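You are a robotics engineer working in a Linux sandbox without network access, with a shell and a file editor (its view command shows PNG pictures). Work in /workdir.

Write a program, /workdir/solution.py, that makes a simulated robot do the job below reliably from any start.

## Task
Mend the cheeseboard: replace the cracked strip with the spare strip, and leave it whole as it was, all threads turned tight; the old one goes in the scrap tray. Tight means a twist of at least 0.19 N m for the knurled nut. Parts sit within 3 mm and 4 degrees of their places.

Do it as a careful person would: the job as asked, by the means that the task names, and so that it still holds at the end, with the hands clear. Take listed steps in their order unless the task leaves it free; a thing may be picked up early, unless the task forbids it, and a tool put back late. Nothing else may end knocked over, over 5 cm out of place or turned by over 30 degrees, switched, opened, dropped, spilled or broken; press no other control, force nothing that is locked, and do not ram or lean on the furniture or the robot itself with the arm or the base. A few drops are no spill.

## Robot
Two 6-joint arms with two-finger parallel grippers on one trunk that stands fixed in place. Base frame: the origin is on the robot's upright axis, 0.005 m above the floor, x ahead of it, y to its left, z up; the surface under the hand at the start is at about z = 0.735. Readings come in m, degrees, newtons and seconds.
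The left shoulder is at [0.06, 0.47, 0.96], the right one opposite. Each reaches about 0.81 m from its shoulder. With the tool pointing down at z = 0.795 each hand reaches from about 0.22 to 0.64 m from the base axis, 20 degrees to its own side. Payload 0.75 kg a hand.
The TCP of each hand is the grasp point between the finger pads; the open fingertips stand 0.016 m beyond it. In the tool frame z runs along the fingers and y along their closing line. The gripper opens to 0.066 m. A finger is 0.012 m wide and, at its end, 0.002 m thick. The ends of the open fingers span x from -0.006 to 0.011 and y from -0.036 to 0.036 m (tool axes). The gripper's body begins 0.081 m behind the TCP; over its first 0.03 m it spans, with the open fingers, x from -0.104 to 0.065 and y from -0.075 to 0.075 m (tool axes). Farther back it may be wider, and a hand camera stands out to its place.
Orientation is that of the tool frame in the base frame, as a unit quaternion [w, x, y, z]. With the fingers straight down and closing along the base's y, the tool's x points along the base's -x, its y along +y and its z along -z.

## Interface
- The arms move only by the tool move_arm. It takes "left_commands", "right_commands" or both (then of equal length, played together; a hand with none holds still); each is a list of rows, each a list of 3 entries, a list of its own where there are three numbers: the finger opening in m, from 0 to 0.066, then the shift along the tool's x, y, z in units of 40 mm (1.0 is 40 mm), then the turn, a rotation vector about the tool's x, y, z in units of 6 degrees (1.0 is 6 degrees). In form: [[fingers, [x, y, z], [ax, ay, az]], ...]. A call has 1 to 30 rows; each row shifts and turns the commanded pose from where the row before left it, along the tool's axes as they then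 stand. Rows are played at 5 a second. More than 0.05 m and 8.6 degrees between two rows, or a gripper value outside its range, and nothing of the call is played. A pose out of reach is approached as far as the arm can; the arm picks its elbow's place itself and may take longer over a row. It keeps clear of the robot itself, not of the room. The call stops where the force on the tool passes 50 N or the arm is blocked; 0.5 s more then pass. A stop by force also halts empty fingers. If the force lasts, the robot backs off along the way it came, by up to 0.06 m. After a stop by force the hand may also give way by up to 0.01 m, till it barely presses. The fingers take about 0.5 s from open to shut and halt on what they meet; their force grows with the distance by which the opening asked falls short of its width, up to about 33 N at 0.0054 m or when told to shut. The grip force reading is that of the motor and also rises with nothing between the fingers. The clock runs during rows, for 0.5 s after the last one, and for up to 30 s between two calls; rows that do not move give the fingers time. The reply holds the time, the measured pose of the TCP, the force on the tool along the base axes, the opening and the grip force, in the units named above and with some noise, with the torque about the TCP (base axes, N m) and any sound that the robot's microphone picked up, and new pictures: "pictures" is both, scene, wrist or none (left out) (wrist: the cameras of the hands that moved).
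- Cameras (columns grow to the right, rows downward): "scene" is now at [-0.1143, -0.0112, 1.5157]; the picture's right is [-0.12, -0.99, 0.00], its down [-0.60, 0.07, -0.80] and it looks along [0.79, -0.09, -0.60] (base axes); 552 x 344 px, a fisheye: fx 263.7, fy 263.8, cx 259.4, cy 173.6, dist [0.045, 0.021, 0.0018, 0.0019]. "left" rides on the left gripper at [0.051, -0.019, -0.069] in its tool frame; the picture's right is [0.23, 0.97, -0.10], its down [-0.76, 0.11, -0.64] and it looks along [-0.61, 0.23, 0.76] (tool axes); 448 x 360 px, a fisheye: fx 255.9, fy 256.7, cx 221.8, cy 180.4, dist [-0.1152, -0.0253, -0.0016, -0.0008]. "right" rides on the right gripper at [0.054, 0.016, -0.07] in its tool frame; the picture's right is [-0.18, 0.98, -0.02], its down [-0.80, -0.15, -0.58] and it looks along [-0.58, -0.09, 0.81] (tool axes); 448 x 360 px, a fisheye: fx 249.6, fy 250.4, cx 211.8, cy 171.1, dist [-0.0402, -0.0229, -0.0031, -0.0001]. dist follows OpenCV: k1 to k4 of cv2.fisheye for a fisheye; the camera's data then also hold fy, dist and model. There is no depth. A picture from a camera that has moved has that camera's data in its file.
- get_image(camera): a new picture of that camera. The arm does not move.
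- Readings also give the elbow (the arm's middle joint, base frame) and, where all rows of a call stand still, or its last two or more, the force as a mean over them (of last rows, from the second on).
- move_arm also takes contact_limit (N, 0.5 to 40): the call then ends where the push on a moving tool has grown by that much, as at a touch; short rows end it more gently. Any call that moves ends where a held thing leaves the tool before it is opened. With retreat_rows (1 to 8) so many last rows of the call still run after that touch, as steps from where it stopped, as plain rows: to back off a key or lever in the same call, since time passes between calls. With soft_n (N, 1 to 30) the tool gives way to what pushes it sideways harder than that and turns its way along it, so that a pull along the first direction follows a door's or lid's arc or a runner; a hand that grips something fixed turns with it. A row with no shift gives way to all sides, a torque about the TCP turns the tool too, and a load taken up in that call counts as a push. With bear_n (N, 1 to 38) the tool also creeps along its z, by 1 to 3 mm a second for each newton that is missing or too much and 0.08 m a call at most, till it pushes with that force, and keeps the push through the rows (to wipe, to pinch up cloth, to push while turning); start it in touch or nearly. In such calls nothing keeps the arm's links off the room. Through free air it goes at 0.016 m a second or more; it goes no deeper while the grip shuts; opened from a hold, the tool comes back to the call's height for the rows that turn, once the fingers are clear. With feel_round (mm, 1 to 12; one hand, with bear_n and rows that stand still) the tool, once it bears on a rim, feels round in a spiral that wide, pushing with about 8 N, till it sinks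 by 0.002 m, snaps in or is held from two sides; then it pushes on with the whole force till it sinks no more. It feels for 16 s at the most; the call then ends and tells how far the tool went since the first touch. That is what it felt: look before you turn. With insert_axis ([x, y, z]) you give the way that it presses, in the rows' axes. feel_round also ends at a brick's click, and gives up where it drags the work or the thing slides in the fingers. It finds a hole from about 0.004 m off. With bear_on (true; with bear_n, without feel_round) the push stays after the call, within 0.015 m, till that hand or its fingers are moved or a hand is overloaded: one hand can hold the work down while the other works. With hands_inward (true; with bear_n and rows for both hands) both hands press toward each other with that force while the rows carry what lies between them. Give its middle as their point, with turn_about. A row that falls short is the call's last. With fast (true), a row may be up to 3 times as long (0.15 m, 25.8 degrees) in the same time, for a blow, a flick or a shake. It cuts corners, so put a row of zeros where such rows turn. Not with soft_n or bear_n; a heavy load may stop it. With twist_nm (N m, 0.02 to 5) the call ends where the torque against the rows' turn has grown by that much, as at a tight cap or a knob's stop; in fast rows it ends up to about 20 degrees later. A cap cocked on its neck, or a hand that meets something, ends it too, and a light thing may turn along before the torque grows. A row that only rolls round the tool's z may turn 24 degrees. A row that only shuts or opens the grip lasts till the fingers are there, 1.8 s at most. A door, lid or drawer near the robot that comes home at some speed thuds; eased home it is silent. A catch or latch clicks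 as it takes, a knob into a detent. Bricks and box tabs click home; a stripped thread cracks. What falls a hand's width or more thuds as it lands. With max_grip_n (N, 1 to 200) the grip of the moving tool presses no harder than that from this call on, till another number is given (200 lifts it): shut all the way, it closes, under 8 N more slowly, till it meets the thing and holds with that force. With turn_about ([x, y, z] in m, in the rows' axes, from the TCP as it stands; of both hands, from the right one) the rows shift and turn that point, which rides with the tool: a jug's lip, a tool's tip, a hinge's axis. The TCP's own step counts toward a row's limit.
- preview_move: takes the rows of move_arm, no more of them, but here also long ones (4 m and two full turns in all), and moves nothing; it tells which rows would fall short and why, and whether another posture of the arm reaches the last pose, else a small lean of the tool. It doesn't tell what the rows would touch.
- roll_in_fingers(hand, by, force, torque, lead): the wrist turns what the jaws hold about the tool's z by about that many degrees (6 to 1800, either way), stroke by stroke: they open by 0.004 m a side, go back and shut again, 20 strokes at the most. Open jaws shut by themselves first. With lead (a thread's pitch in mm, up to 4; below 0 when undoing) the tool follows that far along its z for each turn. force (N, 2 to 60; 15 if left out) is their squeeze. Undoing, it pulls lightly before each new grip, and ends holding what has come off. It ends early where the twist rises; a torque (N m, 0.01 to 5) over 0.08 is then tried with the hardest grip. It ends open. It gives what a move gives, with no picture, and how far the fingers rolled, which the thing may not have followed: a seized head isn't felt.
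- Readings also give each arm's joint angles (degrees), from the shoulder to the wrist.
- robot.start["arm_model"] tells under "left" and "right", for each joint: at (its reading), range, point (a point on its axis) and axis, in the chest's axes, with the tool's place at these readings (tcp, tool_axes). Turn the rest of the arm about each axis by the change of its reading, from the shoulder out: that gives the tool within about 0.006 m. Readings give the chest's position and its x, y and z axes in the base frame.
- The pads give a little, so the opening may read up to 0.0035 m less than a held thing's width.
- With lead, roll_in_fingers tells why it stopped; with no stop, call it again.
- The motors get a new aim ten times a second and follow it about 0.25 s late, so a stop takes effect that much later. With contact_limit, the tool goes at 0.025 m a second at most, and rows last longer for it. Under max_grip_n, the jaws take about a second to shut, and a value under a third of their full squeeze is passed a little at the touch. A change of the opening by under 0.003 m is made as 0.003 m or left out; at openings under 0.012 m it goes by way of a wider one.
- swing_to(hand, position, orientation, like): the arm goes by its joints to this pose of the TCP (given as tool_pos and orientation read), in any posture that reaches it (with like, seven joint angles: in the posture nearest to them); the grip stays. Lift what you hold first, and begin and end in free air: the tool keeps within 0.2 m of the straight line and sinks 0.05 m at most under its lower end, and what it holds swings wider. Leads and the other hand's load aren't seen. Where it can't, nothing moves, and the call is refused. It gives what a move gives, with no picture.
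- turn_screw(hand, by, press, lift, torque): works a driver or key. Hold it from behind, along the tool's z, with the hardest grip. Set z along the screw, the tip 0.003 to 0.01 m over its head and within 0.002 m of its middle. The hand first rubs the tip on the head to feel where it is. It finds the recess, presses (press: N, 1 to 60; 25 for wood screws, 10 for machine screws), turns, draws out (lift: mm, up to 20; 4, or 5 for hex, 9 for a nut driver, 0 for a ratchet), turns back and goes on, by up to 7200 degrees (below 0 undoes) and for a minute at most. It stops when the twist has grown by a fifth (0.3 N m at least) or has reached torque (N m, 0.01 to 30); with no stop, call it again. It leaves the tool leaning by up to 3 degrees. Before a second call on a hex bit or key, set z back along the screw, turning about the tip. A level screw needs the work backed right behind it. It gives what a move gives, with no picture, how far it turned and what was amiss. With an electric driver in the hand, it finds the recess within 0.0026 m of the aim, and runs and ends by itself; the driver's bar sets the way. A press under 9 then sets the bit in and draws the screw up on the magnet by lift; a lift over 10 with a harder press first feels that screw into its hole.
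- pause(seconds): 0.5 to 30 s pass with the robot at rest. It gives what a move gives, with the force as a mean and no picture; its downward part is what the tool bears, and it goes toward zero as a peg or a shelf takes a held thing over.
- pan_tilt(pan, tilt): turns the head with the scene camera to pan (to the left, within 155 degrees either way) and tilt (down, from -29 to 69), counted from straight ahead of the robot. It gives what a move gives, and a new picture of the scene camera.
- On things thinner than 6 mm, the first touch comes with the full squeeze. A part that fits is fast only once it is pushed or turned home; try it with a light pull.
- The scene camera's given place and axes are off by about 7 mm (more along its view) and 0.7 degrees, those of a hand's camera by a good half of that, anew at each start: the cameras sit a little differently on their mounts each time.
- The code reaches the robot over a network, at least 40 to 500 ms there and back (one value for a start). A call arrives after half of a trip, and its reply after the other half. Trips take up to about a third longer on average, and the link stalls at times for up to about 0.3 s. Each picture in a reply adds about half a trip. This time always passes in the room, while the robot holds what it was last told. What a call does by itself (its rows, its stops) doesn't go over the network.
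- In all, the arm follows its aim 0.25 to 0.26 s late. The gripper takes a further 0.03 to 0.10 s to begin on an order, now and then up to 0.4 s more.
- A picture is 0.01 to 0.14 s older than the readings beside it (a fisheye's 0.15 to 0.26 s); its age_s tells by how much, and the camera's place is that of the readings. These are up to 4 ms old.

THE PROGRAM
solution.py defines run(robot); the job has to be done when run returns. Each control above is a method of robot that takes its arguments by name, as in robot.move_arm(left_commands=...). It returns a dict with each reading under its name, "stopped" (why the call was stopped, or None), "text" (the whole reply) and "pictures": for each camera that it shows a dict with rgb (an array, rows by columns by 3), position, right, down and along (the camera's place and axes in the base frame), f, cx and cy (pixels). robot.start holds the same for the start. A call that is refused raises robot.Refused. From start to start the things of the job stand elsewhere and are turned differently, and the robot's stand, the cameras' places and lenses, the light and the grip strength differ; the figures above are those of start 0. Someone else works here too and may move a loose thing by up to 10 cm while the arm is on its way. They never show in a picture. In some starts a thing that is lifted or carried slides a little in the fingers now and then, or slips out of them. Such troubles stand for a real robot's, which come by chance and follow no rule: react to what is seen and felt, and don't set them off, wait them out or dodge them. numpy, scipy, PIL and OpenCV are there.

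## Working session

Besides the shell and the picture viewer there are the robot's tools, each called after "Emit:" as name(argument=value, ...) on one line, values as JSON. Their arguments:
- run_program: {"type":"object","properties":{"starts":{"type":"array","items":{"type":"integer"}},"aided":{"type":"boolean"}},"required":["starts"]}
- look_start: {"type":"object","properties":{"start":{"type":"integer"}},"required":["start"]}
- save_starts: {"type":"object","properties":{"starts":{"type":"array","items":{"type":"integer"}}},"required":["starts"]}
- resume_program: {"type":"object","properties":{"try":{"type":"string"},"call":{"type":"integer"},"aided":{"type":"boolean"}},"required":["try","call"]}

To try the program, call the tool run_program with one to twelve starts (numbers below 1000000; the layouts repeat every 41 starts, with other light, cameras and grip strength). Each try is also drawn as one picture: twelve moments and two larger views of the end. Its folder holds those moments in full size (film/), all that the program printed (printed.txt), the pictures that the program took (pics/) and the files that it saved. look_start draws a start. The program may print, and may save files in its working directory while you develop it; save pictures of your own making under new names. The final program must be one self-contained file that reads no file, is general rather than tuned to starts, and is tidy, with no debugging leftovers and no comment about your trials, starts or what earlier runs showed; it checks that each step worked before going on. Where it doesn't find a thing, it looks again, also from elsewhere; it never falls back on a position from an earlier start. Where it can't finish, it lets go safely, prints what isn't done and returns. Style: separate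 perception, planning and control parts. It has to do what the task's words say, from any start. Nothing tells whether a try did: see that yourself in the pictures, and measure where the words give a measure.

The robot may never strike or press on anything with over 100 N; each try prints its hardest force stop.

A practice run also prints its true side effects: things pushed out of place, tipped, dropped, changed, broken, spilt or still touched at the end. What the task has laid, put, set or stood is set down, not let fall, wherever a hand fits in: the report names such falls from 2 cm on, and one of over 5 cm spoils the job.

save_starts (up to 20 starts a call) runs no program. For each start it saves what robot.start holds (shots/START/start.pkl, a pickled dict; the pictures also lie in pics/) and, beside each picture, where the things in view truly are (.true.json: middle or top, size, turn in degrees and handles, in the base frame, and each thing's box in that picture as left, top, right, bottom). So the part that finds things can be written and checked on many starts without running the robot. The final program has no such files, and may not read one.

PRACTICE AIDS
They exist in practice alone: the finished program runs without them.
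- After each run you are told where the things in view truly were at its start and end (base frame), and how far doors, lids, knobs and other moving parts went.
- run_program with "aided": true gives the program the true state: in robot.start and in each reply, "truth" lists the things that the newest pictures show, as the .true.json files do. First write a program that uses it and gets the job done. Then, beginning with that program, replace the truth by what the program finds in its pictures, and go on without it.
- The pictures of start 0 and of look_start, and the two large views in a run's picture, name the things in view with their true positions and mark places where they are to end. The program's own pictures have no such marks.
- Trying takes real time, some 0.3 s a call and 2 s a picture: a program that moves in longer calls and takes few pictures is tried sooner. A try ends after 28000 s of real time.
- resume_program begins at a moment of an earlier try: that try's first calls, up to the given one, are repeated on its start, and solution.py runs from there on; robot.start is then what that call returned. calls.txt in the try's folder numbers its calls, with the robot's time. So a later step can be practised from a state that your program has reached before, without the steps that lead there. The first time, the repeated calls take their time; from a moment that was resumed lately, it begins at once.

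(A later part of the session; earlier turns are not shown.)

```bash
cd /workdir && cat src/b_see.py
```

```text
from a_geo import *


# ======================================================================================
# Perception: shapes. All of them share one scale factor, which is estimated.
# ======================================================================================

LENGTH, THICKNESS = 220 * MM, 22 * MM
HEIGHT = {"cracked": 40 * MM, "spare": 40 * MM, "maple": 26 * MM, "handle": 44 * MM,
          "near nut": 15 * MM, "far nut": 15 * MM}
ROD_X, ROD_TOP, ROD_RADIUS = 75 * MM, 204.5 * MM, 3 * MM
NUT_RADIUS = 12.4 * MM
MAT_HALF, MAT_TOP = 140 * MM, 9 * MM
TRAY_HALF, TRAY_RIM, TRAY_FLOOR = (135 * MM, 60 * MM), 40 * MM, 4 * MM
# The middle of each part's top in the whole board, whose x runs from the near to the far rod.
SEAT = {"cracked": (0, 0, 124 * MM), "spare": (0, 0, 124 * MM), "maple": (0, 0, 150 * MM),
        "handle": (0, 0, 194 * MM), "near nut": (-ROD_X, 0, 209 * MM), "far nut": (ROD_X, 0, 209 * MM)}


def segment(a, b, count):
    a, b = np.array(a, float), np.array(b, float)
    share = (np.arange(count) + 0.7) / (count + 0.4)
    return np.hstack([a + share[:, None] * (b - a), np.tile(unit(b - a), (count, 1))])


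def circle(x, z, radius, count):
    a = np.arange(count) * 2 * np.pi / count
    return np.c_[x + radius * np.cos(a), radius * np.sin(a), z + 0 * a, -np.sin(a), np.cos(a), 0 * a]


class Block:
    """A box. Its edges are rows of a point and a direction."""

    def __init__(self, low, high, step=4 * MM):
        self.low, self.high = np.array(low, float), np.array(high, float)
        ends = np.array([self.low, self.high])
        lines = []
        for axis in range(3):
            for corner in ((0, 0, 0), (0, 0, 1), (0, 1, 0), (0, 1, 1)):
                a = ends[np.roll(corner, axis), range(3)]
                span = self.high[axis] - self.low[axis]
                lines.append(segment(a, a + span * np.eye(3)[axis], max(1, int(span / step))))
        self.lines = np.vstack(lines)

    def edges(self, eye):
        return self.lines

    def hides(self, eye, points):
        ray = eye - points + 1e-12
        t0, t1 = (self.low + 1e-6 - points) / ray, (self.high - 1e-6 - points) / ray
        enter, leave = np.minimum(t0, t1).max(1), np.maximum(t0, t1).min(1)
        return (leave > np.maximum(enter, 0.01)) & (enter < 1)


class Drum:
    """An upright cylinder on the x axis."""

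    def __init__(self, x, radius, low, high, count):
        self.x, self.radius, self.low, self.high = x, radius, low, high
        self.rim = circle(x, high, radius, count)

    def edges(self, eye):
        bearing = np.arctan2(eye[1], eye[0] - self.x)
        opening = np.arccos(min(1, self.radius / np.hypot(eye[1], eye[0] - self.x)))
        lines = [self.rim]
        for a in (bearing - opening, bearing + opening) if opening > 1 else ():
            x, y = self.x + self.radius * np.cos(a), self.radius * np.sin(a)
            lines.append(segment((x, y, self.low), (x, y, self.high), int((self.high - self.low) / (4 * MM))))
        return np.vstack(lines)

    def hides(self, eye, points):
        ray, p = eye - points + 1e-12, points[:, :2] - (self.x, 0)
        a, b = (ray[:, :2] ** 2).sum(1), (p * ray[:, :2]).sum(1)
        square = b * b - a * ((p * p).sum(1) - (self.radius - 1e-5) ** 2)
        root = np.sqrt(np.maximum(square, 0))
        t0, t1 = (self.low - points[:, 2]) / ray[:, 2], (self.high - 1e-6 - points[:, 2]) / ray[:, 2]
        enter = np.maximum((-b - root) / a, np.minimum(t0, t1))
        leave = np.minimum((-b + root) / a, np.maximum(t0, t1))
        return (square > 0) & (leave > np.maximum(enter, 0.005)) & (enter < 1)


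class Marks:
    """Edges that hide nothing, such as the rim of a bore."""

    def __init__(self, *lines):
        self.lines = np.vstack(lines)

    def edges(self, eye):
        return self.lines

    def hides(self, eye, points):
        return np.zeros(len(points), bool)


def slab(half_x, half_y, low, high, step=4 * MM):
    return Block((-half_x, -half_y, low), (half_x, half_y, high), step)


def shape_of(name):
    """The solids of a thing. Loose parts have their origin on top, the rest on the bench."""
    if name.endswith("nut"):
        return [Drum(0, NUT_RADIUS, -10 * MM, 0, 36), Marks(circle(0, 0, 3.25 * MM, 12))]
    if name in HEIGHT:
        return [slab(LENGTH / 2, THICKNESS / 2, -HEIGHT[name], 0),
                Marks(*(circle(x, 0, 3.9 * MM, 12) for x in (-ROD_X, ROD_X)))]
    if name == "board":
        levels = np.array([14, 44, 58, 84]) * MM
        return ([slab(LENGTH / 2, THICKNESS / 2, a, b, 6 * MM) for a, b in zip(levels, levels[1:])]
                + [Drum(x, ROD_RADIUS, levels[-1], ROD_TOP - MM, 10) for x in (-ROD_X, ROD_X)])
    if name == "cradle":
        rails = (((-100, 12, 14), (100, 27.3, 32)), ((-100, -27.3, 14), (100, -12, 32)),
                 ((111, -26.3, 14), (124, 26.3, 33)), ((-124, -26.3, 14), (-111, 26.3, 33)))
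        return ([slab(130.5 * MM, 58.3 * MM, 2 * MM, 11.5 * MM, 6 * MM)]
                + [Block(np.array(a) * MM, np.array(b) * MM, 12 * MM) for a, b in rails])
    if name == "mat":
        return [slab(MAT_HALF, MAT_HALF, 0, MAT_TOP, 10 * MM)]
    x, y = TRAY_HALF
    corners = [(-x, -y, TRAY_RIM), (x, -y, TRAY_RIM), (x, y, TRAY_RIM), (-x, y, TRAY_RIM)]
    return [Marks(*(segment(corners[i - 1], corners[i], 24 if i % 2 else 12) for i in range(4)))]


# Corners of a finger in the tool's frame, with y counted from half the opening.
FINGER = np.array([[0.8, -0.1, 16], [10.2, -0.1, 16], [10.2, 2.5, 16], [18.6, 19.9, -25], [-23, 6.4, -50],
                   [22, 27, -42], [24, 60, -50], [24, 60, -85], [-28, 8, -85], [-28, 8, -64],
                   [26, 6, -50]]) * MM


def finger_corners(opening):
    return [(FINGER + (0, opening / 2, 0)) * (1, sign, 1) for sign in (-1, 1)]


def finger_edges(opening):
    return np.vstack([segment(c[i], c[j], count) for c in finger_corners(opening)
                      for i, j, count in ((0, 4, 20), (0, 1, 3), (2, 3, 16))])


# ======================================================================================
# Perception: pictures
# ======================================================================================

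def sample(image, uv):
    """Values of an image at an array of pixel places."""
    grid = uv.reshape(len(uv), -1, 2).astype(np.float32)
    return cv2.remap(image, grid, None, cv2.INTER_LINEAR).reshape(uv.shape[:-1] + image.shape[2:])


class Picture:
    """One fisheye picture with its lens data."""

    def __init__(self, camera, data):
        self.camera, self.rgb = camera, data["rgb"]
        self.focal = np.array([data["f"], data["fy"]])
        self.centre = np.array([data["cx"], data["cy"]])
        self.dist = np.array(data["dist"])
        axes = np.array([data["right"], data["down"], data["along"]]).T
        self.stated = pose(Rotation.from_matrix(axes).as_matrix(), data["position"])
        gain = 200 / max(np.percentile(self.rgb.max(2), 85), 40)
        self.smooth = cv2.GaussianBlur(self.rgb.astype(np.float32) * np.float32(gain), (0, 0), 0.7)
        lit = (cv2.blur(self.rgb.max(2), (15, 15)) > 10).astype(np.float32)
        self.usable = cv2.erode(lit, np.ones((21, 21)))
        self.usable[:4] = self.usable[-4:] = self.usable[:, :4] = self.usable[:, -4:] = 0

    def project(self, points):
        """Pixel places of points given in the camera's frame."""
        radius = np.hypot(points[..., 0], points[..., 1]) + 1e-12
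        angle = np.arctan2(radius, points[..., 2])
        bend = np.polyval([*self.dist[::-1], 1], np.minimum(angle, 1.15) ** 2)
        return points[..., :2] * (angle * bend / radius)[..., None] * self.focal + self.centre

    def shows(self, uv):
        return sample(self.usable, uv) > 0.99

    def mask_fingers(self, tool_in_camera, opening):
        mask = np.zeros(self.usable.shape, np.uint8)
        share = np.linspace(0, 1, 9)[:, None, None, None]
        for corners in finger_corners(opening):
            for group in ((0, 1, 2, 3, 4, 5, 10), (4, 5, 6, 7, 8, 9, 10)):
                c = corners[list(group)]
                filled = (c[None, :, None] * share + c[None, None] * (1 - share)).reshape(-1, 3)
                uv = self.project(apply(tool_in_camera, filled))
                cv2.fillConvexPoly(mask, cv2.convexHull(uv.round().astype(np.int32)), 1)
        self.usable[cv2.dilate(mask, np.ones((7, 7))) > 0] = 0

    def edge_field(self):
        """Edge direction at each pixel, as a doubled angle with a length of up to one."""
        gx, gy = (cv2.Sobel(self.smooth, cv2.CV_32F, *d) / 8 for d in ((1, 0), (0, 1)))
        field = np.dstack([(gx * gx - gy * gy).sum(2), 2 * (gx * gy).sum(2)])
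        return field * (self.usable / (np.linalg.norm(field, axis=2) + 100))[..., None]

    def edges_near(self, uv, normal, reach):
        """Offsets along each normal at which the colour changes most, and the size of that change."""
        steps = np.arange(-reach - 1, reach + 1.01, 0.5)
        line = uv[:, None] + steps[:, None] * normal[:, None]
        along = (normal[:, ::-1] * (1, -1))[:, None]
        profile = np.mean([sample(self.smooth, line + k * along) for k in (-1.5, -0.5, 0.5, 1.5)], axis=0)
        change = np.linalg.norm(profile[:, 2:] - profile[:, :-2], axis=2)
        a, b, c = change[:, :-2], change[:, 1:-1], change[:, 2:]
        peak = (b > a) & (b >= c) & (b > 4) & self.shows(line[:, 2:-2])
        offset = steps[2:-2] + 0.25 * (a - c) / np.minimum(a - 2 * b + c, -1e-6)
        return np.where(peak, offset, 99), np.where(peak, b, 0)


# ======================================================================================
# Perception: the estimate of where everything is
# ======================================================================================

def spread(xy=0.0, z=0.0, tilt=0.0, yaw=0.0):
    """Standard deviations of a pose, from millimetres and degrees."""
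    return np.array([xy * MM, xy * MM, z * MM, tilt * DEG, tilt * DEG, yaw * DEG]) + 1e-7


class Thing:
    """A rigid thing. It hangs from a parent frame by a scaled anchor and a fixed pose."""

    def __init__(self, name, parent, anchor, local):
        self.solids = shape_of(name)
        self.parent, self.anchor, self.local = parent, np.array(anchor, float), local
        self.seen, self.match = 0, 0.0


class World:
    """A Kalman filter over the things' poses and the errors of the arms and cameras.

    Each picture is taken in by drawing the things' edges onto the edges found in it.
    """

    WOBBLE = spread(0.4, 0.4, 0.08, 0.08)
    EDGE_NOISE = 0.8

    def __init__(self, start):
        self.mean, self.cov, self.index = np.zeros(0), np.zeros((0, 0)), {}
        self.things, self.links, self.mount, self.q, self.q_seen, self.opening = {}, {}, {}, {}, {}, {}
        self.assume("scale", [1], [0.05])
        self.assume("bench", [0.74], [0.008])
        self.assume("scene lens", np.zeros(6), spread(5, 9, 0.5, 0.5))
        for side in ("left", "right"):
            self.links[side] = Linkage(start, side)
            self.mount[side] = inverse(read_pose(start, side)) @ Picture(side, start["pictures"][side]).stated
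            self.assume(side + " zero", np.zeros(6), np.array([0.5, 0.5, 0.7, 1.5, 2, 2]) * DEG)
            self.assume(side + " sag", np.zeros(6), np.array([1e-4, 0.05, 0.12, 0.4, 0.4, 1e-4]) * DEG)
            self.assume(side + " tool", (-2 * MM, 0, 0), np.full(3, 0.3 * MM))
            self.assume(side + " wobble", np.zeros(6), self.WOBBLE)
            self.assume(side + " lens", np.zeros(6), spread(2.5, 5, 0.3, 0.3))
        self.read(start)
        self.q_seen = dict(self.q)

    def __getitem__(self, name):
        return self.mean[self.index[name]]

    @property
    def scale(self):
        return self["scale"][0]

    def assume(self, name, mean, sd):
        """Set a block of the state afresh."""
        if name not in self.index:
            self.index[name] = len(self.mean) + np.arange(len(mean))
            self.mean = np.pad(self.mean, (0, len(mean)))
            self.cov = np.pad(self.cov, (0, len(mean)))
        i = self.index[name]
        self.mean[i] = mean
        self.cov[i] = self.cov[:, i] = 0
        self.loosen(name, sd)

    def loosen(self, name, sd):
        i = self.index[name]
        self.cov[i, i] += np.square(sd)

    def put(self, name, parent, local, sd, anchor=(0, 0, 0)):
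        self.things[name] = Thing(name, parent, anchor, local)
        self.assume(name, np.zeros(6), sd)

    def hand_to(self, name, parent, sd):
        """Let a thing ride on another frame from where it is now."""
        self.put(name, parent, inverse(self.pose(parent)) @ self.pose(name), sd)

    def read(self, reply):
        for side, links in self.links.items():
            self.q[side] = links.solve(read_pose(reply, side))
            self.opening[side] = reply[side + "_grip_width"]

    def tool_at(self, side, q):
        """Where the tool truly is when its joints read q."""
        links = self.links[side]
        true = links.forward(q + self[side + " zero"] + self[side + " sag"] * links.loads(q))
        return true @ shift(*self[side + " tool"]) @ nudge(self[side + " wobble"])

    def joints_for(self, side, T):
        """The joint readings at which the tool truly is at T."""
        aim = T
        for _ in range(4):
            q = self.links[side].solve(aim)
            aim = T @ inverse(self.tool_at(side, q)) @ self.links[side].forward(q)
        return self.links[side].solve(aim)

    def pose(self, name):
        if name == "bench":
            return shift(z=self["bench"][0])
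        if name in self.links:
            return self.tool_at(name, self.q[name])
        if name.endswith("lens"):
            camera = name.split()[0]
            holder = self.pose(camera) if camera in self.links else np.eye(4)
            return holder @ self.mount[camera] @ nudge(self[name])
        thing = self.things[name]
        return self.pose(thing.parent) @ shift(*thing.anchor * self.scale) @ thing.local @ nudge(self[name])

    def blocks_of(self, name):
        if name in self.links:
            return [name + part for part in (" zero", " sag", " tool", " wobble")]
        if name in self.things:
            return [name, "scale"] + self.blocks_of(self.things[name].parent)
        camera = name.split()[0]
        return [name] + (self.blocks_of(camera) if camera in self.links else [])

    def twists(self, name):
        """How a frame moves with each entry of the state, as twists in the base frame."""
        out, back = np.zeros((6, len(self.mean))), inverse(self.pose(name))
        for i in np.unique(np.concatenate([self.index[b] for b in self.blocks_of(name)])):
            self.mean[i] += 1e-6
            D = self.pose(name) @ back
            self.mean[i] -= 1e-6
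            out[:, i] = np.array([*D[:3, 3], D[2, 1], D[0, 2], D[1, 0]]) / 1e-6
        return out

    def outline(self, picture, names):
        """For each named thing, those of its edge points that the picture can show unmixed."""
        lens = self.pose(picture.camera + " lens")
        sized = np.diag([self.scale] * 3 + [1])
        frames = {name: inverse(lens) @ self.pose(name) @ sized for name in self.things}
        backs = {name: np.linalg.inv(T) for name, T in frames.items()}
        edges = [np.vstack([s.edges(backs[name][:3, 3]) for s in thing.solids])
                 for name, thing in self.things.items()]
        owner = np.repeat(list(self.things), [len(e) for e in edges])
        points = np.vstack([apply(T, e[:, :3]) for T, e in zip(frames.values(), edges)])
        ways = unit(np.vstack([e[:, 3:] @ T[:3, :3].T for T, e in zip(frames.values(), edges)]))
        uv = picture.project(points)
        slant = np.linalg.norm(np.cross(ways, unit(points)), axis=1)
        keep = np.flatnonzero(picture.shows(uv) & (points[:, 2] > 0.01) & (slant > 0.25))
        for name, thing in self.things.items():
            for solid in thing.solids:
                keep = keep[~solid.hides(backs[name][:3, 3], apply(backs[name], points[keep]))]
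        points, ways, uv = points[keep], ways[keep], uv[keep]
        along = unit(picture.project(points + 1e-4 * ways) - uv)
        i, j = cKDTree(uv).query_pairs(7, output_type="ndarray").T
        gap = uv[j] - uv[i]
        mixed = ((np.abs(gap[:, 0] * along[i, 1] - gap[:, 1] * along[i, 0]) < 2.2)
                 & (np.abs((along[i] * along[j]).sum(1)) > 0.9)
                 & (np.linalg.norm(np.cross(points[j] - points[i], ways[i]), axis=1) > 13 * MM))
        keep = np.delete(keep, np.r_[i[mixed], j[mixed]])
        rows = np.vstack(edges)
        return {name: rows[keep[owner[keep] == name]] for name in names}

    def drawn(self, picture, outline):
        """Base frame points, pixel places and pixel normals of an outline."""
        back = inverse(self.pose(picture.camera + " lens"))
        points, ways = [], []
        for name, rows in outline.items():
            T = self.pose(name)
            points.append(apply(T, rows[:, :3] * (self.scale if name in self.things else 1)))
            ways.append(rows[:, 3:] @ T[:3, :3].T)
        points, ways = np.vstack(points), np.vstack(ways)
        uv = picture.project(apply(back, points))
        along = unit(picture.project(apply(back, points + 1e-4 * ways)) - uv)
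        return points, uv, along[:, ::-1] * (-1, 1)

    def slopes(self, picture, outline):
        """How each outline point moves in the picture with each entry of the state."""
        lens = picture.camera + " lens"
        back, lens_twists = inverse(self.pose(lens)), self.twists(lens)
        points, uv, _ = self.drawn(picture, outline)
        per_metre = np.stack([picture.project(apply(back, points + 1e-6 * e)) - uv for e in np.eye(3)], 2) / 1e-6
        per_twist = np.concatenate([per_metre, np.cross(points[:, None], per_metre)], 2)
        out, first = [], 0
        for name, rows in outline.items():
            own = slice(first, first + len(rows))
            first += len(rows)
            out.append(per_twist[own] @ (self.twists(name) - lens_twists))
            if name in self.things:
                growth = rows[:, :3] @ self.pose(name)[:3, :3].T
                out[-1][:, :, self.index["scale"][0]] += (per_metre[own] * growth[:, None]).sum(2)
        return np.vstack(out)

    def root(self):
        """A matrix that turns unit normal draws into likely errors of the state."""
        values, vectors = np.linalg.eigh(self.cov)
        return (vectors * np.sqrt(np.maximum(values, 0)))[:, values > 1e-13]

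    def rough_fit(self, picture, outline, root):
        """Search the likely errors at random for the one that lays the outline on most edges."""
        _, uv, normal = self.drawn(picture, outline)
        moves = self.slopes(picture, outline) @ root
        some = slice(None, None, max(1, len(uv) // 160))
        uv, normal, moves = uv[some], normal[some], moves[some]
        _, sizes, modes = np.linalg.svd(np.einsum("nk,nkm->nm", normal, moves), full_matrices=False)
        sizes = sizes / np.sqrt(len(uv))
        if sizes[0] < 1.5:
            return np.zeros(root.shape[1])
        modes, sizes = modes[sizes > 0.5], sizes[sizes > 0.5]
        moves = (moves @ modes.T).reshape(-1, len(modes))
        wanted = np.c_[normal[:, 0] ** 2 - normal[:, 1] ** 2, 2 * normal[:, 0] * normal[:, 1]].ravel()
        field = picture.edge_field()
        fields = [cv2.GaussianBlur(field, (0, 0), b) * b for b in np.geomspace(np.clip(sizes[0] / 3, 1, 4), 1, 9)]
        random, results = np.random.default_rng(0), []
        for _ in range(4):
            middle, cov = np.zeros(len(modes)), np.eye(len(modes)) * 1.5
            for blurred in fields:
                draws = random.multivariate_normal(middle, cov, 700)
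                found = sample(blurred, uv + (draws @ moves.T).reshape(len(draws), -1, 2))
                score = found.reshape(len(draws), -1) @ wanted / len(uv) - 0.003 * (draws ** 2).sum(1)
                best = draws[np.argsort(-score)[:30]]
                middle, cov = best.mean(0), np.atleast_2d(np.cov(best.T)) * 1.4
            results.append((score.max(), middle))
        return max(results, key=lambda r: r[0])[1] @ modes

    def fit(self, picture, outline_of):
        """Update the state from one picture; tell for each frame how many points were seen and matched."""
        prior, root = self.mean.copy(), self.root()
        outline = outline_of()
        if sum(map(len, outline.values())) < 10:
            return {name: (0, 0.0) for name in outline}
        error = self.rough_fit(picture, outline, root)
        for gates in ((4, 4, 3, 3, 2, 2), (2, 1.5, 1.5, 1.2, 1.2)):
            self.mean = prior + root @ error
            outline = max(outline_of(), outline, key=lambda o: sum(map(len, o.values())) >= 10)
            _, uv, normal = self.drawn(picture, outline)
            slope = np.einsum("nk,nkm->nm", normal, self.slopes(picture, outline)) @ root
            offsets, sizes = picture.edges_near(uv, normal, 2 * gates[0])
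            origin, rows = error, np.arange(len(uv))
            for gate in gates:
                miss = offsets - (slope @ (error - origin))[:, None]
                choice = (np.sqrt(sizes) * np.exp(-0.5 * (miss / gate) ** 2)).argmax(1)
                miss, size = miss[rows, choice], sizes[rows, choice]
                weight = size ** 2 / (size ** 2 + 100) / (1 + (miss / (0.6 * gate)) ** 2) ** 2 / self.EDGE_NOISE ** 2
                stiffness = slope.T * weight @ slope + np.eye(len(error))
                error = error + np.linalg.solve(stiffness, slope.T * weight @ miss - error)
        self.mean = prior + root @ error
        self.cov = root @ np.linalg.solve(stiffness, root.T)
        hits = np.split((np.abs(miss) < 1) & (size > 6), np.cumsum([len(r) for r in outline.values()])[:-1])
        return {name: (len(h), h.sum() / max(1, len(h))) for name, h in zip(outline, hits)}

    def fit_fingers(self, picture):
        """Find how a hand's camera sits from the outline of its own fingers."""
        side = picture.camera
        rows = finger_edges(self.opening[side])

        def outline_of():
            return {side: rows[picture.shows(self.drawn(picture, {side: rows})[1])]}

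        return self.fit(picture, outline_of)[side][1]

    def admit(self, picture):
        """Make a new picture ready for use; the arm's unexplained error fades with its travel."""
        side = picture.camera
        if side not in self.links:
            self.mount[side] = picture.stated
            return
        kept = np.exp(-np.linalg.norm(self.q[side] - self.q_seen[side]) / 1.0 - 0.01)
        i = self.index[side + " wobble"]
        self.mean[i] *= kept
        self.cov[i] *= kept
        self.cov[:, i] *= kept
        self.loosen(side + " wobble", self.WOBBLE * np.sqrt(1 - kept ** 2))
        self.q_seen[side] = self.q[side]
        picture.mask_fingers(inverse(self.pose(side + " lens")) @ self.pose(side), self.opening[side])

    def observe(self, picture, names=None):
        names = list(self.things) if names is None else names
        for name, (seen, match) in self.fit(picture, lambda: self.outline(picture, names)).items():
            self.things[name].seen, self.things[name].match = seen, match
```

```bash
cd /workdir && cat src/x_dev.py && cat src/x_e3.py && ls runs runs/007_start1 | head -60
```

```text
from d_ctl import *
import pickle, time, traceback, copy
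np.set_printoptions(precision=2,suppress=True,linewidth=220)
OUT=[]
def say(*a): OUT.append(' '.join(str(x) for x in a))
class Rec:
    def __init__(s,robot):
        s._r=robot; s.start=robot.start; s.Refused=robot.Refused; s.log=[('start',{},robot.start)]
    def __getattr__(s,n):
        def f(**k):
            r=getattr(s._r,n)(**k); s.log.append((n,k,r))
            if r.get('stopped'): say('   STOP',len(s.log)-1,r['stopped'])
            ex=[l for l in r['text'].split('\n') if not l.startswith(('left_','right_','chest','head','clock','taken','left joints allow','right joints allow'))]
            if ex: say('   TEXT',len(s.log)-1,ex)
            return r
        return f
    def save(s):
        pickle.dump(s.log,open('log.pkl','wb')); open('out.txt','w').write('\n'.join(OUT)+'\n')
def overlay(W,pic,k=2):
    im=cv2.resize(pic.rgb[...,::-1],None,fx=k,fy=k,interpolation=cv2.INTER_CUBIC)
    o=W.outline(pic,list(W.things)) if W.things else {}
    for j,(n,rows) in enumerate(o.items()):
        if len(rows):
            for u in W.drawn(pic,{n:rows})[1]: cv2.circle(im,tuple(int(round(a*16)) for a in (u+.5)*k-.5),16,[(0,255,0),(255,255,0),(255,0,255),(0,255,255)][j%4],-1,cv2.LINE_AA,4)
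    return im
def v6(T): return np.r_[T[:3,3]*1000,rotvec(T)/DEG]
def truth_init(W,start):
    tr={t['name']:t for t in start['truth'] if 'centre' in t}; r=tr['handle strip']
    W.assume('scale',[r['size'][0]/.22],[.01]); W.assume('bench',[tr['board cradle']['foot_top_z'][0]],[.003])
    W.put('cradle','bench',shift(*r['centre'][:2])@turn(z=r['yaw']*DEG),spread(3,0,0,1))
    W.put('board','cradle',np.eye(4),spread(.3,.2,.05,.1))
    for n in('cracked','maple','handle','near nut','far nut'): W.put(n,'board',np.eye(4),spread(.2,.2,0,.1),SEAT[n])
PINCH=(5.3*MM,0,12.5*MM)
def grasp(T,az,tilt): return T@turn(z=az*DEG)@turn(y=-tilt*DEG)@turn(x=np.pi)@shift(*-np.array(PINCH))
from x_dev import *
def run(robot):
    R=Rec(robot)
    try: main(R)
    except Exception: say(traceback.format_exc())
    finally: R.save()
def main(R):
    W=World(R.start); L=Arm(R,W,'left'); Rt=Arm(R,W,'right'); truth_init(W,R.start)
    def look(c='left',fing=False):
        t=time.time(); r=R.get_image(camera=c); p=Picture(c,r['pictures'][c]); t1=time.time()
        if fing: say('fingers',W.fit_fingers(p),W[c+' lens']*1000)
        W.admit(p); W.observe(p); n=len(R.log)-1
        say(n,'look',c,round(t1-t,1),round(time.time()-t1,1),{k[:6]:(t.seen,round(float(t.match),2)) for k,t in W.things.items()},'s',round(W.scale,4),'board',v6(W.pose('board')),'nut',W['near nut']*1000,[(t['centre'],t['yaw'],t['tilt']) for t in r['truth'] if 'nut' in t['name']][:1])
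        cv2.imwrite(f'o{n:03d}.jpg',overlay(W,p))
    def st(tag,goal=None):
        r=L.reply; say(len(R.log)-1,tag,r['clock'],'' if goal is None else np.r_[(L.pose[:3,3]-goal[:3,3])*1000,rotvec(L.pose@inverse(goal))/DEG],'lag',(L.aim-L.q)/DEG,'F',r['left_wrist_force'],r['left_ft_torque'],r['left_grip_width'],r['left_grip_force'])
    Rt.move(shift(0,-.2,0)@Rt.pose)
    L.move(grasp(W.pose('handle')@shift(z=.08),0,30)); look(fing=True)
    L.move(grasp(W.pose('handle')@shift(0,-.03,.04),30,30)); look()
    for i in range(4):
        g=grasp(W.pose('near nut')@shift(z=.04),-40*i,0); L.move(g); st('move',g)
        for k in range(3):
            L.track([W.joints_for('left',g)],slack=np.array([0.02, 0.025, 0.03, 0.06, 0.06, 0.1]) * DEG); st('trim',g)
        look()
    L.grip(.045); st('grip',g); L.grip(.04); st('grip',g); L.grip(.04); st('same',g)
    g=grasp(W.pose('near nut')@shift(z=.02),-180,0); L.reach(g); st('above',g); look()
    for k in range(6):
        N=W.pose('near nut')@shift(z=-.005)
        g=grasp(N,-180,0); L.reach(g,step=.005); st('at',g)
        L.grip(0.); st('shut',g)
        if k==0: look()
        for a in ((-175,-170,-160,-130,-90,-45,0) if k==0 else (-90,0,)):
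            g=grasp(N,a-.1,0); L.move(g,learn=False); st('turn',g)
        L.grip(.04); st('open',g); W.loosen('near nut',spread(.2,1,1)); W.loosen('board',spread(.5,0,.1,.2)); W.loosen('cradle',spread(.5,0,0,.2)); look()
        L.move(grasp(N,-90,0),grasp(N,-180,0))
runs:
002_start9
004_start1
005_start1
006_start1
006_start4
006_start9
007_start1

runs/007_start1:
calls.txt
film
film.png
log.pkl
o003.jpg
o005.jpg
o010.jpg
o015.jpg
o020.jpg
o025.jpg
o036.jpg
o045.jpg
o054.jpg
o067.jpg
o080.jpg
o093.jpg
o106.jpg
o119.jpg
out.txt
pics
printed.txt
solution.py
```

```bash
cd /workdir && cut -c1-260 runs/007_start1/out.txt | tail -60; tail -20 runs/007_start1/calls.txt | cut -c1-200
```

```text
13 trim 19.3 [ 0.25 -0.22 -0.61 -0.09 -0.06 -0.03] lag [-0.29 -1.34  0.5   0.24 -0.35  0.13] F [3.4, -2.7, -0.5] [-0.07, -0.06, 0.02] 0.066 0.1
14 trim 20.2 [-0.46 -0.33 -0.21  0.16 -0.06 -0.29] lag [-0.14 -1.35 -0.2   0.05 -0.13  0.06] F [-0.5, 0.3, -3.3] [-0.12, -0.06, 0.06] 0.066 0.0
15 look left 0.6 0.1 {'cradle': (42, 0.95), 'board': (6, 0.67), 'cracke': (5, 0.6), 'maple': (16, 0.94), 'handle': (40, 1.0), 'near n': (49, 0.94), 'far nu': (0, 0.0)} s 0.9483 board [404.84 101.65 731.7    0.01   0.01 -83.59] nut [ 0.03 -0.06  0.04  0.    0. 
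16 move 22.8 [-0.05  0.38 -0.13  0.14 -0.08 -0.05] lag [ 0.05  0.49 -0.26 -0.   -0.13  0.2 ] F [-6.4, 5.3, -3.1] [-0.16, -0.13, 0.04] 0.066 0.0
17 trim 23.6 [-0.35 -0.21 -0.14  0.01  0.02  0.07] lag [ 0.09  0.49 -0.28  0.03 -0.13  0.31] F [-3.6, 2.8, -0.4] [0.08, -0.01, 0.02] 0.066 0.1
18 trim 24.5 [ 0.06  0.2  -0.13 -0.1   0.01  0.07] lag [ 0.02  0.54 -0.38  0.11 -0.02  0.2 ] F [-4.4, 3.4, -0.7] [0.07, 0.05, 0.01] 0.066 0.0
19 trim 25.3 [-0.46 -0.43 -0.13  0.14 -0.08 -0.16] lag [-0.14  0.48 -0.36  0.02 -0.14  0.21] F [-6.0, 5.1, -2.0] [-0.02, 0.03, 0.06] 0.066 0.0
20 look left 0.5 0.1 {'cradle': (56, 1.0), 'board': (37, 0.95), 'cracke': (123, 0.98), 'maple': (120, 0.93), 'handle': (173, 0.99), 'near n': (52, 0.87), 'far nu': (51, 0.96)} s 0.9489 board [404.66 101.81 731.19   0.01   0.01 -83.54] nut [-0.04 -0.02  0.06  0
21 move 27.9 [ 0.44 -1.37  0.56 -0.27 -0.09 -0.41] lag [-0.14  0.4  -0.16  0.19 -0.28 -0.2 ] F [-4.5, 3.6, -1.9] [0.04, -0.06, 0.01] 0.066 0.1
22 trim 28.8 [-0.35  0.15 -1.11  0.03  0.2  -0.08] lag [-0.   -1.41  0.42  0.15 -0.14 -0.36] F [6.3, -6.2, 0.8] [-0.03, 0.04, -0.01] 0.066 0.0
23 trim 29.6 [-0.44  0.66 -1.44  0.28  0.26  0.17] lag [-0.15 -1.55 -0.25  0.1  -0.32 -0.17] F [0.6, 1.1, -4.0] [-0.14, -0.15, -0.04] 0.066 0.2
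24 trim 30.5 [-0.35  0.45  0.12  0.08 -0.05  0.17] lag [-0.12 -1.41 -0.37  0.04 -0.29  0.09] F [0.8, -1.6, -1.9] [0.16, 0.17, -0.05] 0.066 0.0
25 look left 0.5 0.1 {'cradle': (87, 1.0), 'board': (36, 1.0), 'cracke': (112, 1.0), 'maple': (105, 0.97), 'handle': (99, 0.95), 'near n': (52, 1.0), 'far nu': (0, 0.0)} s 0.9477 board [404.71 101.83 731.29   0.01   0.01 -83.51] nut [-0.01  0.01  0.08 -0.   -0
26 grip 31.8 [ 0.33 -0.67  1.91 -0.18 -0.18  0.14] lag [-0.16 -1.43  0.03  0.13 -0.36  0.03] F [1.7, -1.4, -1.6] [0.02, -0.01, -0.05] 0.045 0.0
27 grip 32.7 [ 0.33 -0.67  1.91 -0.18 -0.18  0.14] lag [-0.16 -1.43  0.03  0.13 -0.36  0.03] F [2.4, -1.5, -0.4] [0.12, 0.14, -0.03] 0.04 0.1
28 same 33.5 [ 0.33 -0.67  1.91 -0.18 -0.18  0.14] lag [-0.16 -1.43  0.03  0.13 -0.36  0.03] F [2.8, -2.4, -1.0] [0.14, 0.12, -0.02] 0.04 0.0
35 above 41.4 [ 0.23 -0.64 -0.56 -0.15 -0.08 -0.12] lag [ 0.04  0.45  0.37  0.2  -0.25 -0.32] F [1.5, -1.7, 2.2] [0.11, 0.11, 0.04] 0.04 0.1
36 look left 0.5 0.1 {'cradle': (116, 0.98), 'board': (0, 0.0), 'cracke': (5, 1.0), 'maple': (10, 1.0), 'handle': (52, 0.98), 'near n': (45, 0.96), 'far nu': (52, 0.9)} s 0.9479 board [404.75 101.79 731.63   0.01   0.01 -83.54] nut [ 0.01  0.03  0.05 -0.   -0.
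43 at 49.1 [-0.15  0.17  0.43 -0.13  0.04 -0.31] lag [-0.35  0.7  -0.4   0.43  0.02 -0.56] F [-6.2, 5.0, -0.1] [-0.15, -0.17, -0.01] 0.04 0.1
44 shut 50.1 [-0.16 -0.15  0.51  0.11 -0.03 -0.31] lag [-0.22  0.6  -0.22  0.19 -0.16 -0.37] F [-1.6, 2.9, 0.3] [-0.13, 0.16, -0.04] 0.0232 33.2
45 look left 1.0 0.1 {'cradle': (89, 0.97), 'board': (0, 0.0), 'cracke': (5, 1.0), 'maple': (10, 1.0), 'handle': (57, 0.93), 'near n': (33, 1.0), 'far nu': (51, 0.96)} s 0.9466 board [404.78 101.76 731.9    0.     0.01 -83.53] nut [-0.    0.05  0.03 -0.   -0. 
46 turn 51.8 [ 0.12 -0.1   0.1   0.12 -0.03 -0.11] lag [ 0.12  0.55  0.46 -0.02 -0.56 -0.51] F [1.0, -1.9, 6.5] [0.2, 0.34, -0.09] 0.0232 33.1
47 turn 53.0 [ 0.57 -0.24  0.12 -0.2   0.07 -0.12] lag [-0.04 -1.48  0.45  0.3  -0.42 -0.77] F [7.7, -7.9, -0.2] [0.24, -0.01, -0.08] 0.0232 33.2
48 turn 54.5 [-0.97  0.15  0.32  0.1  -0.17 -0.2 ] lag [-0.18 -1.27  0.17  0.2   0.06 -0.48] F [3.5, -3.0, -1.9] [0.04, -0.14, -0.08] 0.0232 32.6
49 turn 56.5 [-0.07  0.44  0.52 -0.12  0.01 -0.13] lag [-0.    0.82 -0.44  0.21  0.01 -0.72] F [-4.2, 3.1, 2.2] [0.14, 0.05, -0.01] 0.0232 33.2
50 turn 58.8 [ 0.68  0.36  0.02  0.13 -0.17  0.44] lag [ 0.07 -1.47  0.37  0.16 -0.44  0.03] F [5.3, -4.2, 0.2] [-0.07, 0.17, -0.02] 0.0232 33.3
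51 turn 61.3 [ 0.63  0.54  0.42 -0.05 -0.08  0.26] lag [-0.02 -1.36  0.32  0.09 -0.4  -0.32] F [6.7, -6.3, 1.3] [0.16, 0.21, -0.05] 0.0232 33.2
52 turn 63.7 [ 0.05  0.11  0.73 -0.2  -0.17 -0.22] lag [-0.37 -1.22  0.15  0.14 -0.22 -0.74] F [6.4, -4.5, 0.7] [0.2, -0.03, -0.03] 0.0232 32.2
53 open 65.2 [ 0.15  0.11  0.83 -0.2  -0.17 -0.22] lag [-0.38 -1.23  0.18  0.14 -0.24 -0.75] F [3.8, -2.3, 2.2] [0.12, 0.12, 0.03] 0.0402 0.1
54 look left 0.5 0.2 {'cradle': (72, 1.0), 'board': (0, 0.0), 'cracke': (0, 0.0), 'maple': (0, 0.0), 'handle': (29, 1.0), 'near n': (51, 0.86), 'far nu': (0, 0.0)} s 0.9461 board [404.91 101.73 732.13   0.04   0.05 -83.41] nut [ 0.06  0.06  0.76 -2.64  4.64  0
62 at 77.8 [-0.6  -0.4   1.61 -0.08 -0.13  0.28] lag [-0.08  0.7  -0.27 -0.09  0.02  0.18] F [-2.8, 2.6, -0.3] [-0.07, -0.01, 0.01] 0.0402 0.0
63 shut 78.9 [-0.6  -0.4   1.61 -0.08 -0.13  0.28] lag [-0.08  0.7  -0.27 -0.09  0.02  0.18] F [-3.6, 2.8, -0.3] [-0.08, 0.02, -0.06] 0.0232 33.1
64 turn 82.6 [ 1.21  0.61  1.93 -0.24 -0.21 -0.57] lag [-0.07  0.86 -0.2  -0.03 -0.32 -0.66] F [-3.7, 3.4, 4.3] [0.11, 0.04, -0.02] 0.0232 33.4
65 turn 86.3 [ 0.67  0.89  1.99 -0.39 -0.16 -0.27] lag [-0.12 -1.02  0.09  0.13 -0.17 -0.45] F [4.3, -4.7, 0.0] [0.03, 0.02, -0.06] 0.0232 33.2
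66 open 87.7 [ 0.77  0.89  1.99 -0.39 -0.16 -0.27] lag [-0.13 -1.04  0.12  0.13 -0.18 -0.46] F [4.4, -3.3, 2.7] [0.13, 0.15, 0.02] 0.0402 0.1
67 look left 0.7 0.1 {'cradle': (72, 1.0), 'board': (0, 0.0), 'cracke': (0, 0.0), 'maple': (0, 0.0), 'handle': (29, 1.0), 'near n': (51, 0.86), 'far nu': (0, 0.0)} s 0.9461 board [405.19 101.57 732.14   0.04   0.12 -83.49] nut [ 0.12  0.09  1.32 -3.    1.72  0
75 at 100.2 [-0.59  0.45 -0.28  0.21  0.3   0.04] lag [ 0.08  0.61 -0.28  0.11 -0.23 -0.16] F [-6.9, 5.6, -1.5] [-0.15, -0.15, 0.01] 0.0402 0.1
76 shut 101.3 [-0.59  0.55 -0.2   0.37  0.31  0.04] lag [ 0.12  0.56 -0.18 -0.01 -0.39 -0.08] F [-6.4, 4.3, 0.0] [-0.17, -0.2, -0.02] 0.0232 33.4
77 turn 105.0 [ 0.81  0.45 -0.1  -0.02 -0.14 -0.04] lag [-0.    0.75 -0.35  0.16 -0.35 -0.32] F [-3.1, 2.4, 2.5] [-0.12, 0.2, -0.01] 0.0232 33.3
78 turn 108.6 [ 0.64  0.3   0.19 -0.28 -0.21  0.29] lag [-0.03 -1.21 -0.09  0.19 -0.07 -0.07] F [4.4, -5.0, -2.0] [-0.1, 0.08, -0.03] 0.0232 32.7
79 open 110.3 [ 0.74  0.3   0.29 -0.28 -0.21  0.29] lag [-0.04 -1.22 -0.06  0.19 -0.1  -0.08] F [3.2, -3.5, 0.9] [0.14, 0.2, 0.01] 0.0402 0.0
80 look left 0.5 0.1 {'cradle': (42, 1.0), 'board': (0, 0.0), 'cracke': (0, 0.0), 'maple': (0, 0.0), 'handle': (29, 0.86), 'near n': (50, 0.86), 'far nu': (0, 0.0)} s 0.9461 board [404.79 101.57 732.13   0.08   0.11 -83.74] nut [ 0.18  0.24  1.77 -3.38  4.02 -
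88 at 122.9 [ 0.26  0.05  0.86 -0.   -0.11 -0.04] lag [-0.17 -1.27  0.27  0.23 -0.54 -0.29] F [6.2, -4.7, 0.5] [0.13, 0.22, -0.01] 0.0402 0.0
89 shut 123.9 [ 0.14 -0.07  0.98  0.08 -0.35 -0.05] lag [-0.05 -1.18  0.16  0.   -0.39 -0.12] F [5.1, -5.4, 0.6] [0.06, 0.24, -0.05] 0.0232 33.2
90 turn 127.6 [ 0.04  1.07  1.37 -0.05 -0.14 -0.02] lag [ 0.    1.   -0.53  0.13 -0.11 -0.37] F [-6.6, 6.2, 1.0] [-0.08, -0.07, -0.06] 0.0232 33.3
91 turn 131.3 [-0.32  1.    1.14 -0.1  -0.21  0.05] lag [ 0.03 -0.95 -0.11  0.12 -0.27 -0.26] F [-1.1, 1.4, -0.5] [-0.16, -0.22, -0.03] 0.0232 33.4
92 open 132.3 [-0.33  1.09  1.15 -0.03 -0.28  0.21] lag [ 0.07 -0.94 -0.13  0.01 -0.26 -0.03] F [1.4, -0.6, -2.0] [-0.11, -0.15, 0.01] 0.0402 0.1
93 look left 0.5 0.1 {'cradle': (71, 1.0), 'board': (0, 0.0), 'cracke': (0, 0.0), 'maple': (0, 0.0), 'handle': (29, 1.0), 'near n': (51, 0.9), 'far nu': (0, 0.0)} s 0.9461 board [405.09 101.53 732.1    0.1    0.14 -83.59] nut [ 0.23  0.18  2.46 -5.81 -8.64  0.
101 at 144.9 [ 0.15  0.46 -0.16 -0.02 -0.13 -0.19] lag [ 0.23  1.13 -1.17 -0.15  0.55  0.14] F [-6.9, 5.2, -1.7] [-0.13, -0.14, 0.05] 0.0402 0.0
102 shut 145.9 [ 1.26  0.28  0.08  0.06  0.27 -0.18] lag [ 0.06  0.73 -0.49  0.07 -0.08 -0.07] F [-6.0, 5.2, 0.4] [-0.15, -0.3, 0.04] 0.0232 33.5
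103 turn 149.7 [ 4.06  1.37  0.56  0.21 -0.11  0.07] lag [-0.13  0.69 -0.35 -0.07 -0.46 -0.36] F [-5.8, 6.1, -0.1] [-0.14, -0.05, -0.04] 0.0232 32.8
104 turn 153.4 [ 1.7   1.31  0.47  0.04 -0.06  0.07] lag [-0.35 -1.06 -0.08 -0.19 -0.15 -0.27] F [2.7, -0.6, -0.8] [-0.15, -0.16, -0.05] 0.0232 33.2
105 open 154.5 [ 0.08 -0.08  0.45 -0.22  0.18  0.24] lag [-0.23 -1.01 -0.16  0.17 -0.13 -0.08] F [6.4, -5.6, 0.2] [0.16, 0.14, -0.05] 0.0402 0.3
106 look left 0.5 0.1 {'cradle': (42, 1.0), 'board': (0, 0.0), 'cracke': (0, 0.0), 'maple': (0, 0.0), 'handle': (29, 0.86), 'near n': (50, 0.88), 'far nu': (0, 0.0)} s 0.9461 board [404.39 101.55 732.1    0.13   0.12 -83.77] nut [ 0.29  0.32  3.05 -5.39 -7.8  
114 at 167.1 [ 0.01  2.02 -1.56  0.32  0.18  0.16] lag [ 0.08 -1.19  0.06  0.12 -0.07  0.17] F [7.0, -6.7, 0.6] [-0.02, 0.02, -0.01] 0.0402 0.0
115 shut 168.1 [ 0.01  2.12 -1.66  0.41  0.1   0.15] lag [ 0.12 -1.18  0.03  0.   -0.04  0.23] F [6.0, -5.1, -0.3] [-0.05, -0.05, 0.04] 0.0232 32.9
116 turn 171.8 [ 0.18  0.82 -0.6   0.02  0.17 -0.2 ] lag [ 0.08  0.84 -0.86  0.02 -0.1  -0.28] F [-5.9, 5.6, 0.4] [0.09, 0.1, -0.05] 0.0232 32.9
117 turn 175.5 [ 0.14 -0.05 -1.27 -0.02 -0.02 -0.64] lag [-0.18 -1.24 -0.04  0.14  0.19 -0.56] F [5.1, -3.9, -1.4] [-0.05, -0.16, -0.06] 0.0232 32.1
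118 open 176.9 [ 0.13 -0.15 -1.17 -0.03 -0.02 -0.39] lag [-0.18 -1.25 -0.01  0.14  0.16 -0.31] F [4.1, -3.9, 2.3] [0.14, 0.18, 0.02] 0.0402 0.1
119 look left 0.5 0.1 {'cradle': (42, 1.0), 'board': (0, 0.0), 'cracke': (0, 0.0), 'maple': (0, 0.0), 'handle': (14, 1.0), 'near n': (51, 0.9), 'far nu': (0, 0.0)} s 0.9461 board [404.25 101.9  732.12   0.14   0.13 -83.73] nut [  0.36   0.32   3.75  -7.68 -18.
101 144.9 s move_arm
102 145.9 s move_arm
103 149.7 s move_arm
104 153.4 s move_arm
105 154.5 s move_arm
106 154.6 s get_image
107 161.2 s move_arm
108 162.0 s move_arm
109 162.8 s move_arm
110 163.7 s move_arm
111 164.5 s move_arm
112 165.4 s move_arm
113 166.2 s move_arm
114 167.1 s move_arm
115 168.1 s move_arm
116 171.8 s move_arm
117 175.5 s move_arm
118 176.9 s move_arm
119 177.1 s get_image
120 183.5 s move_arm
```

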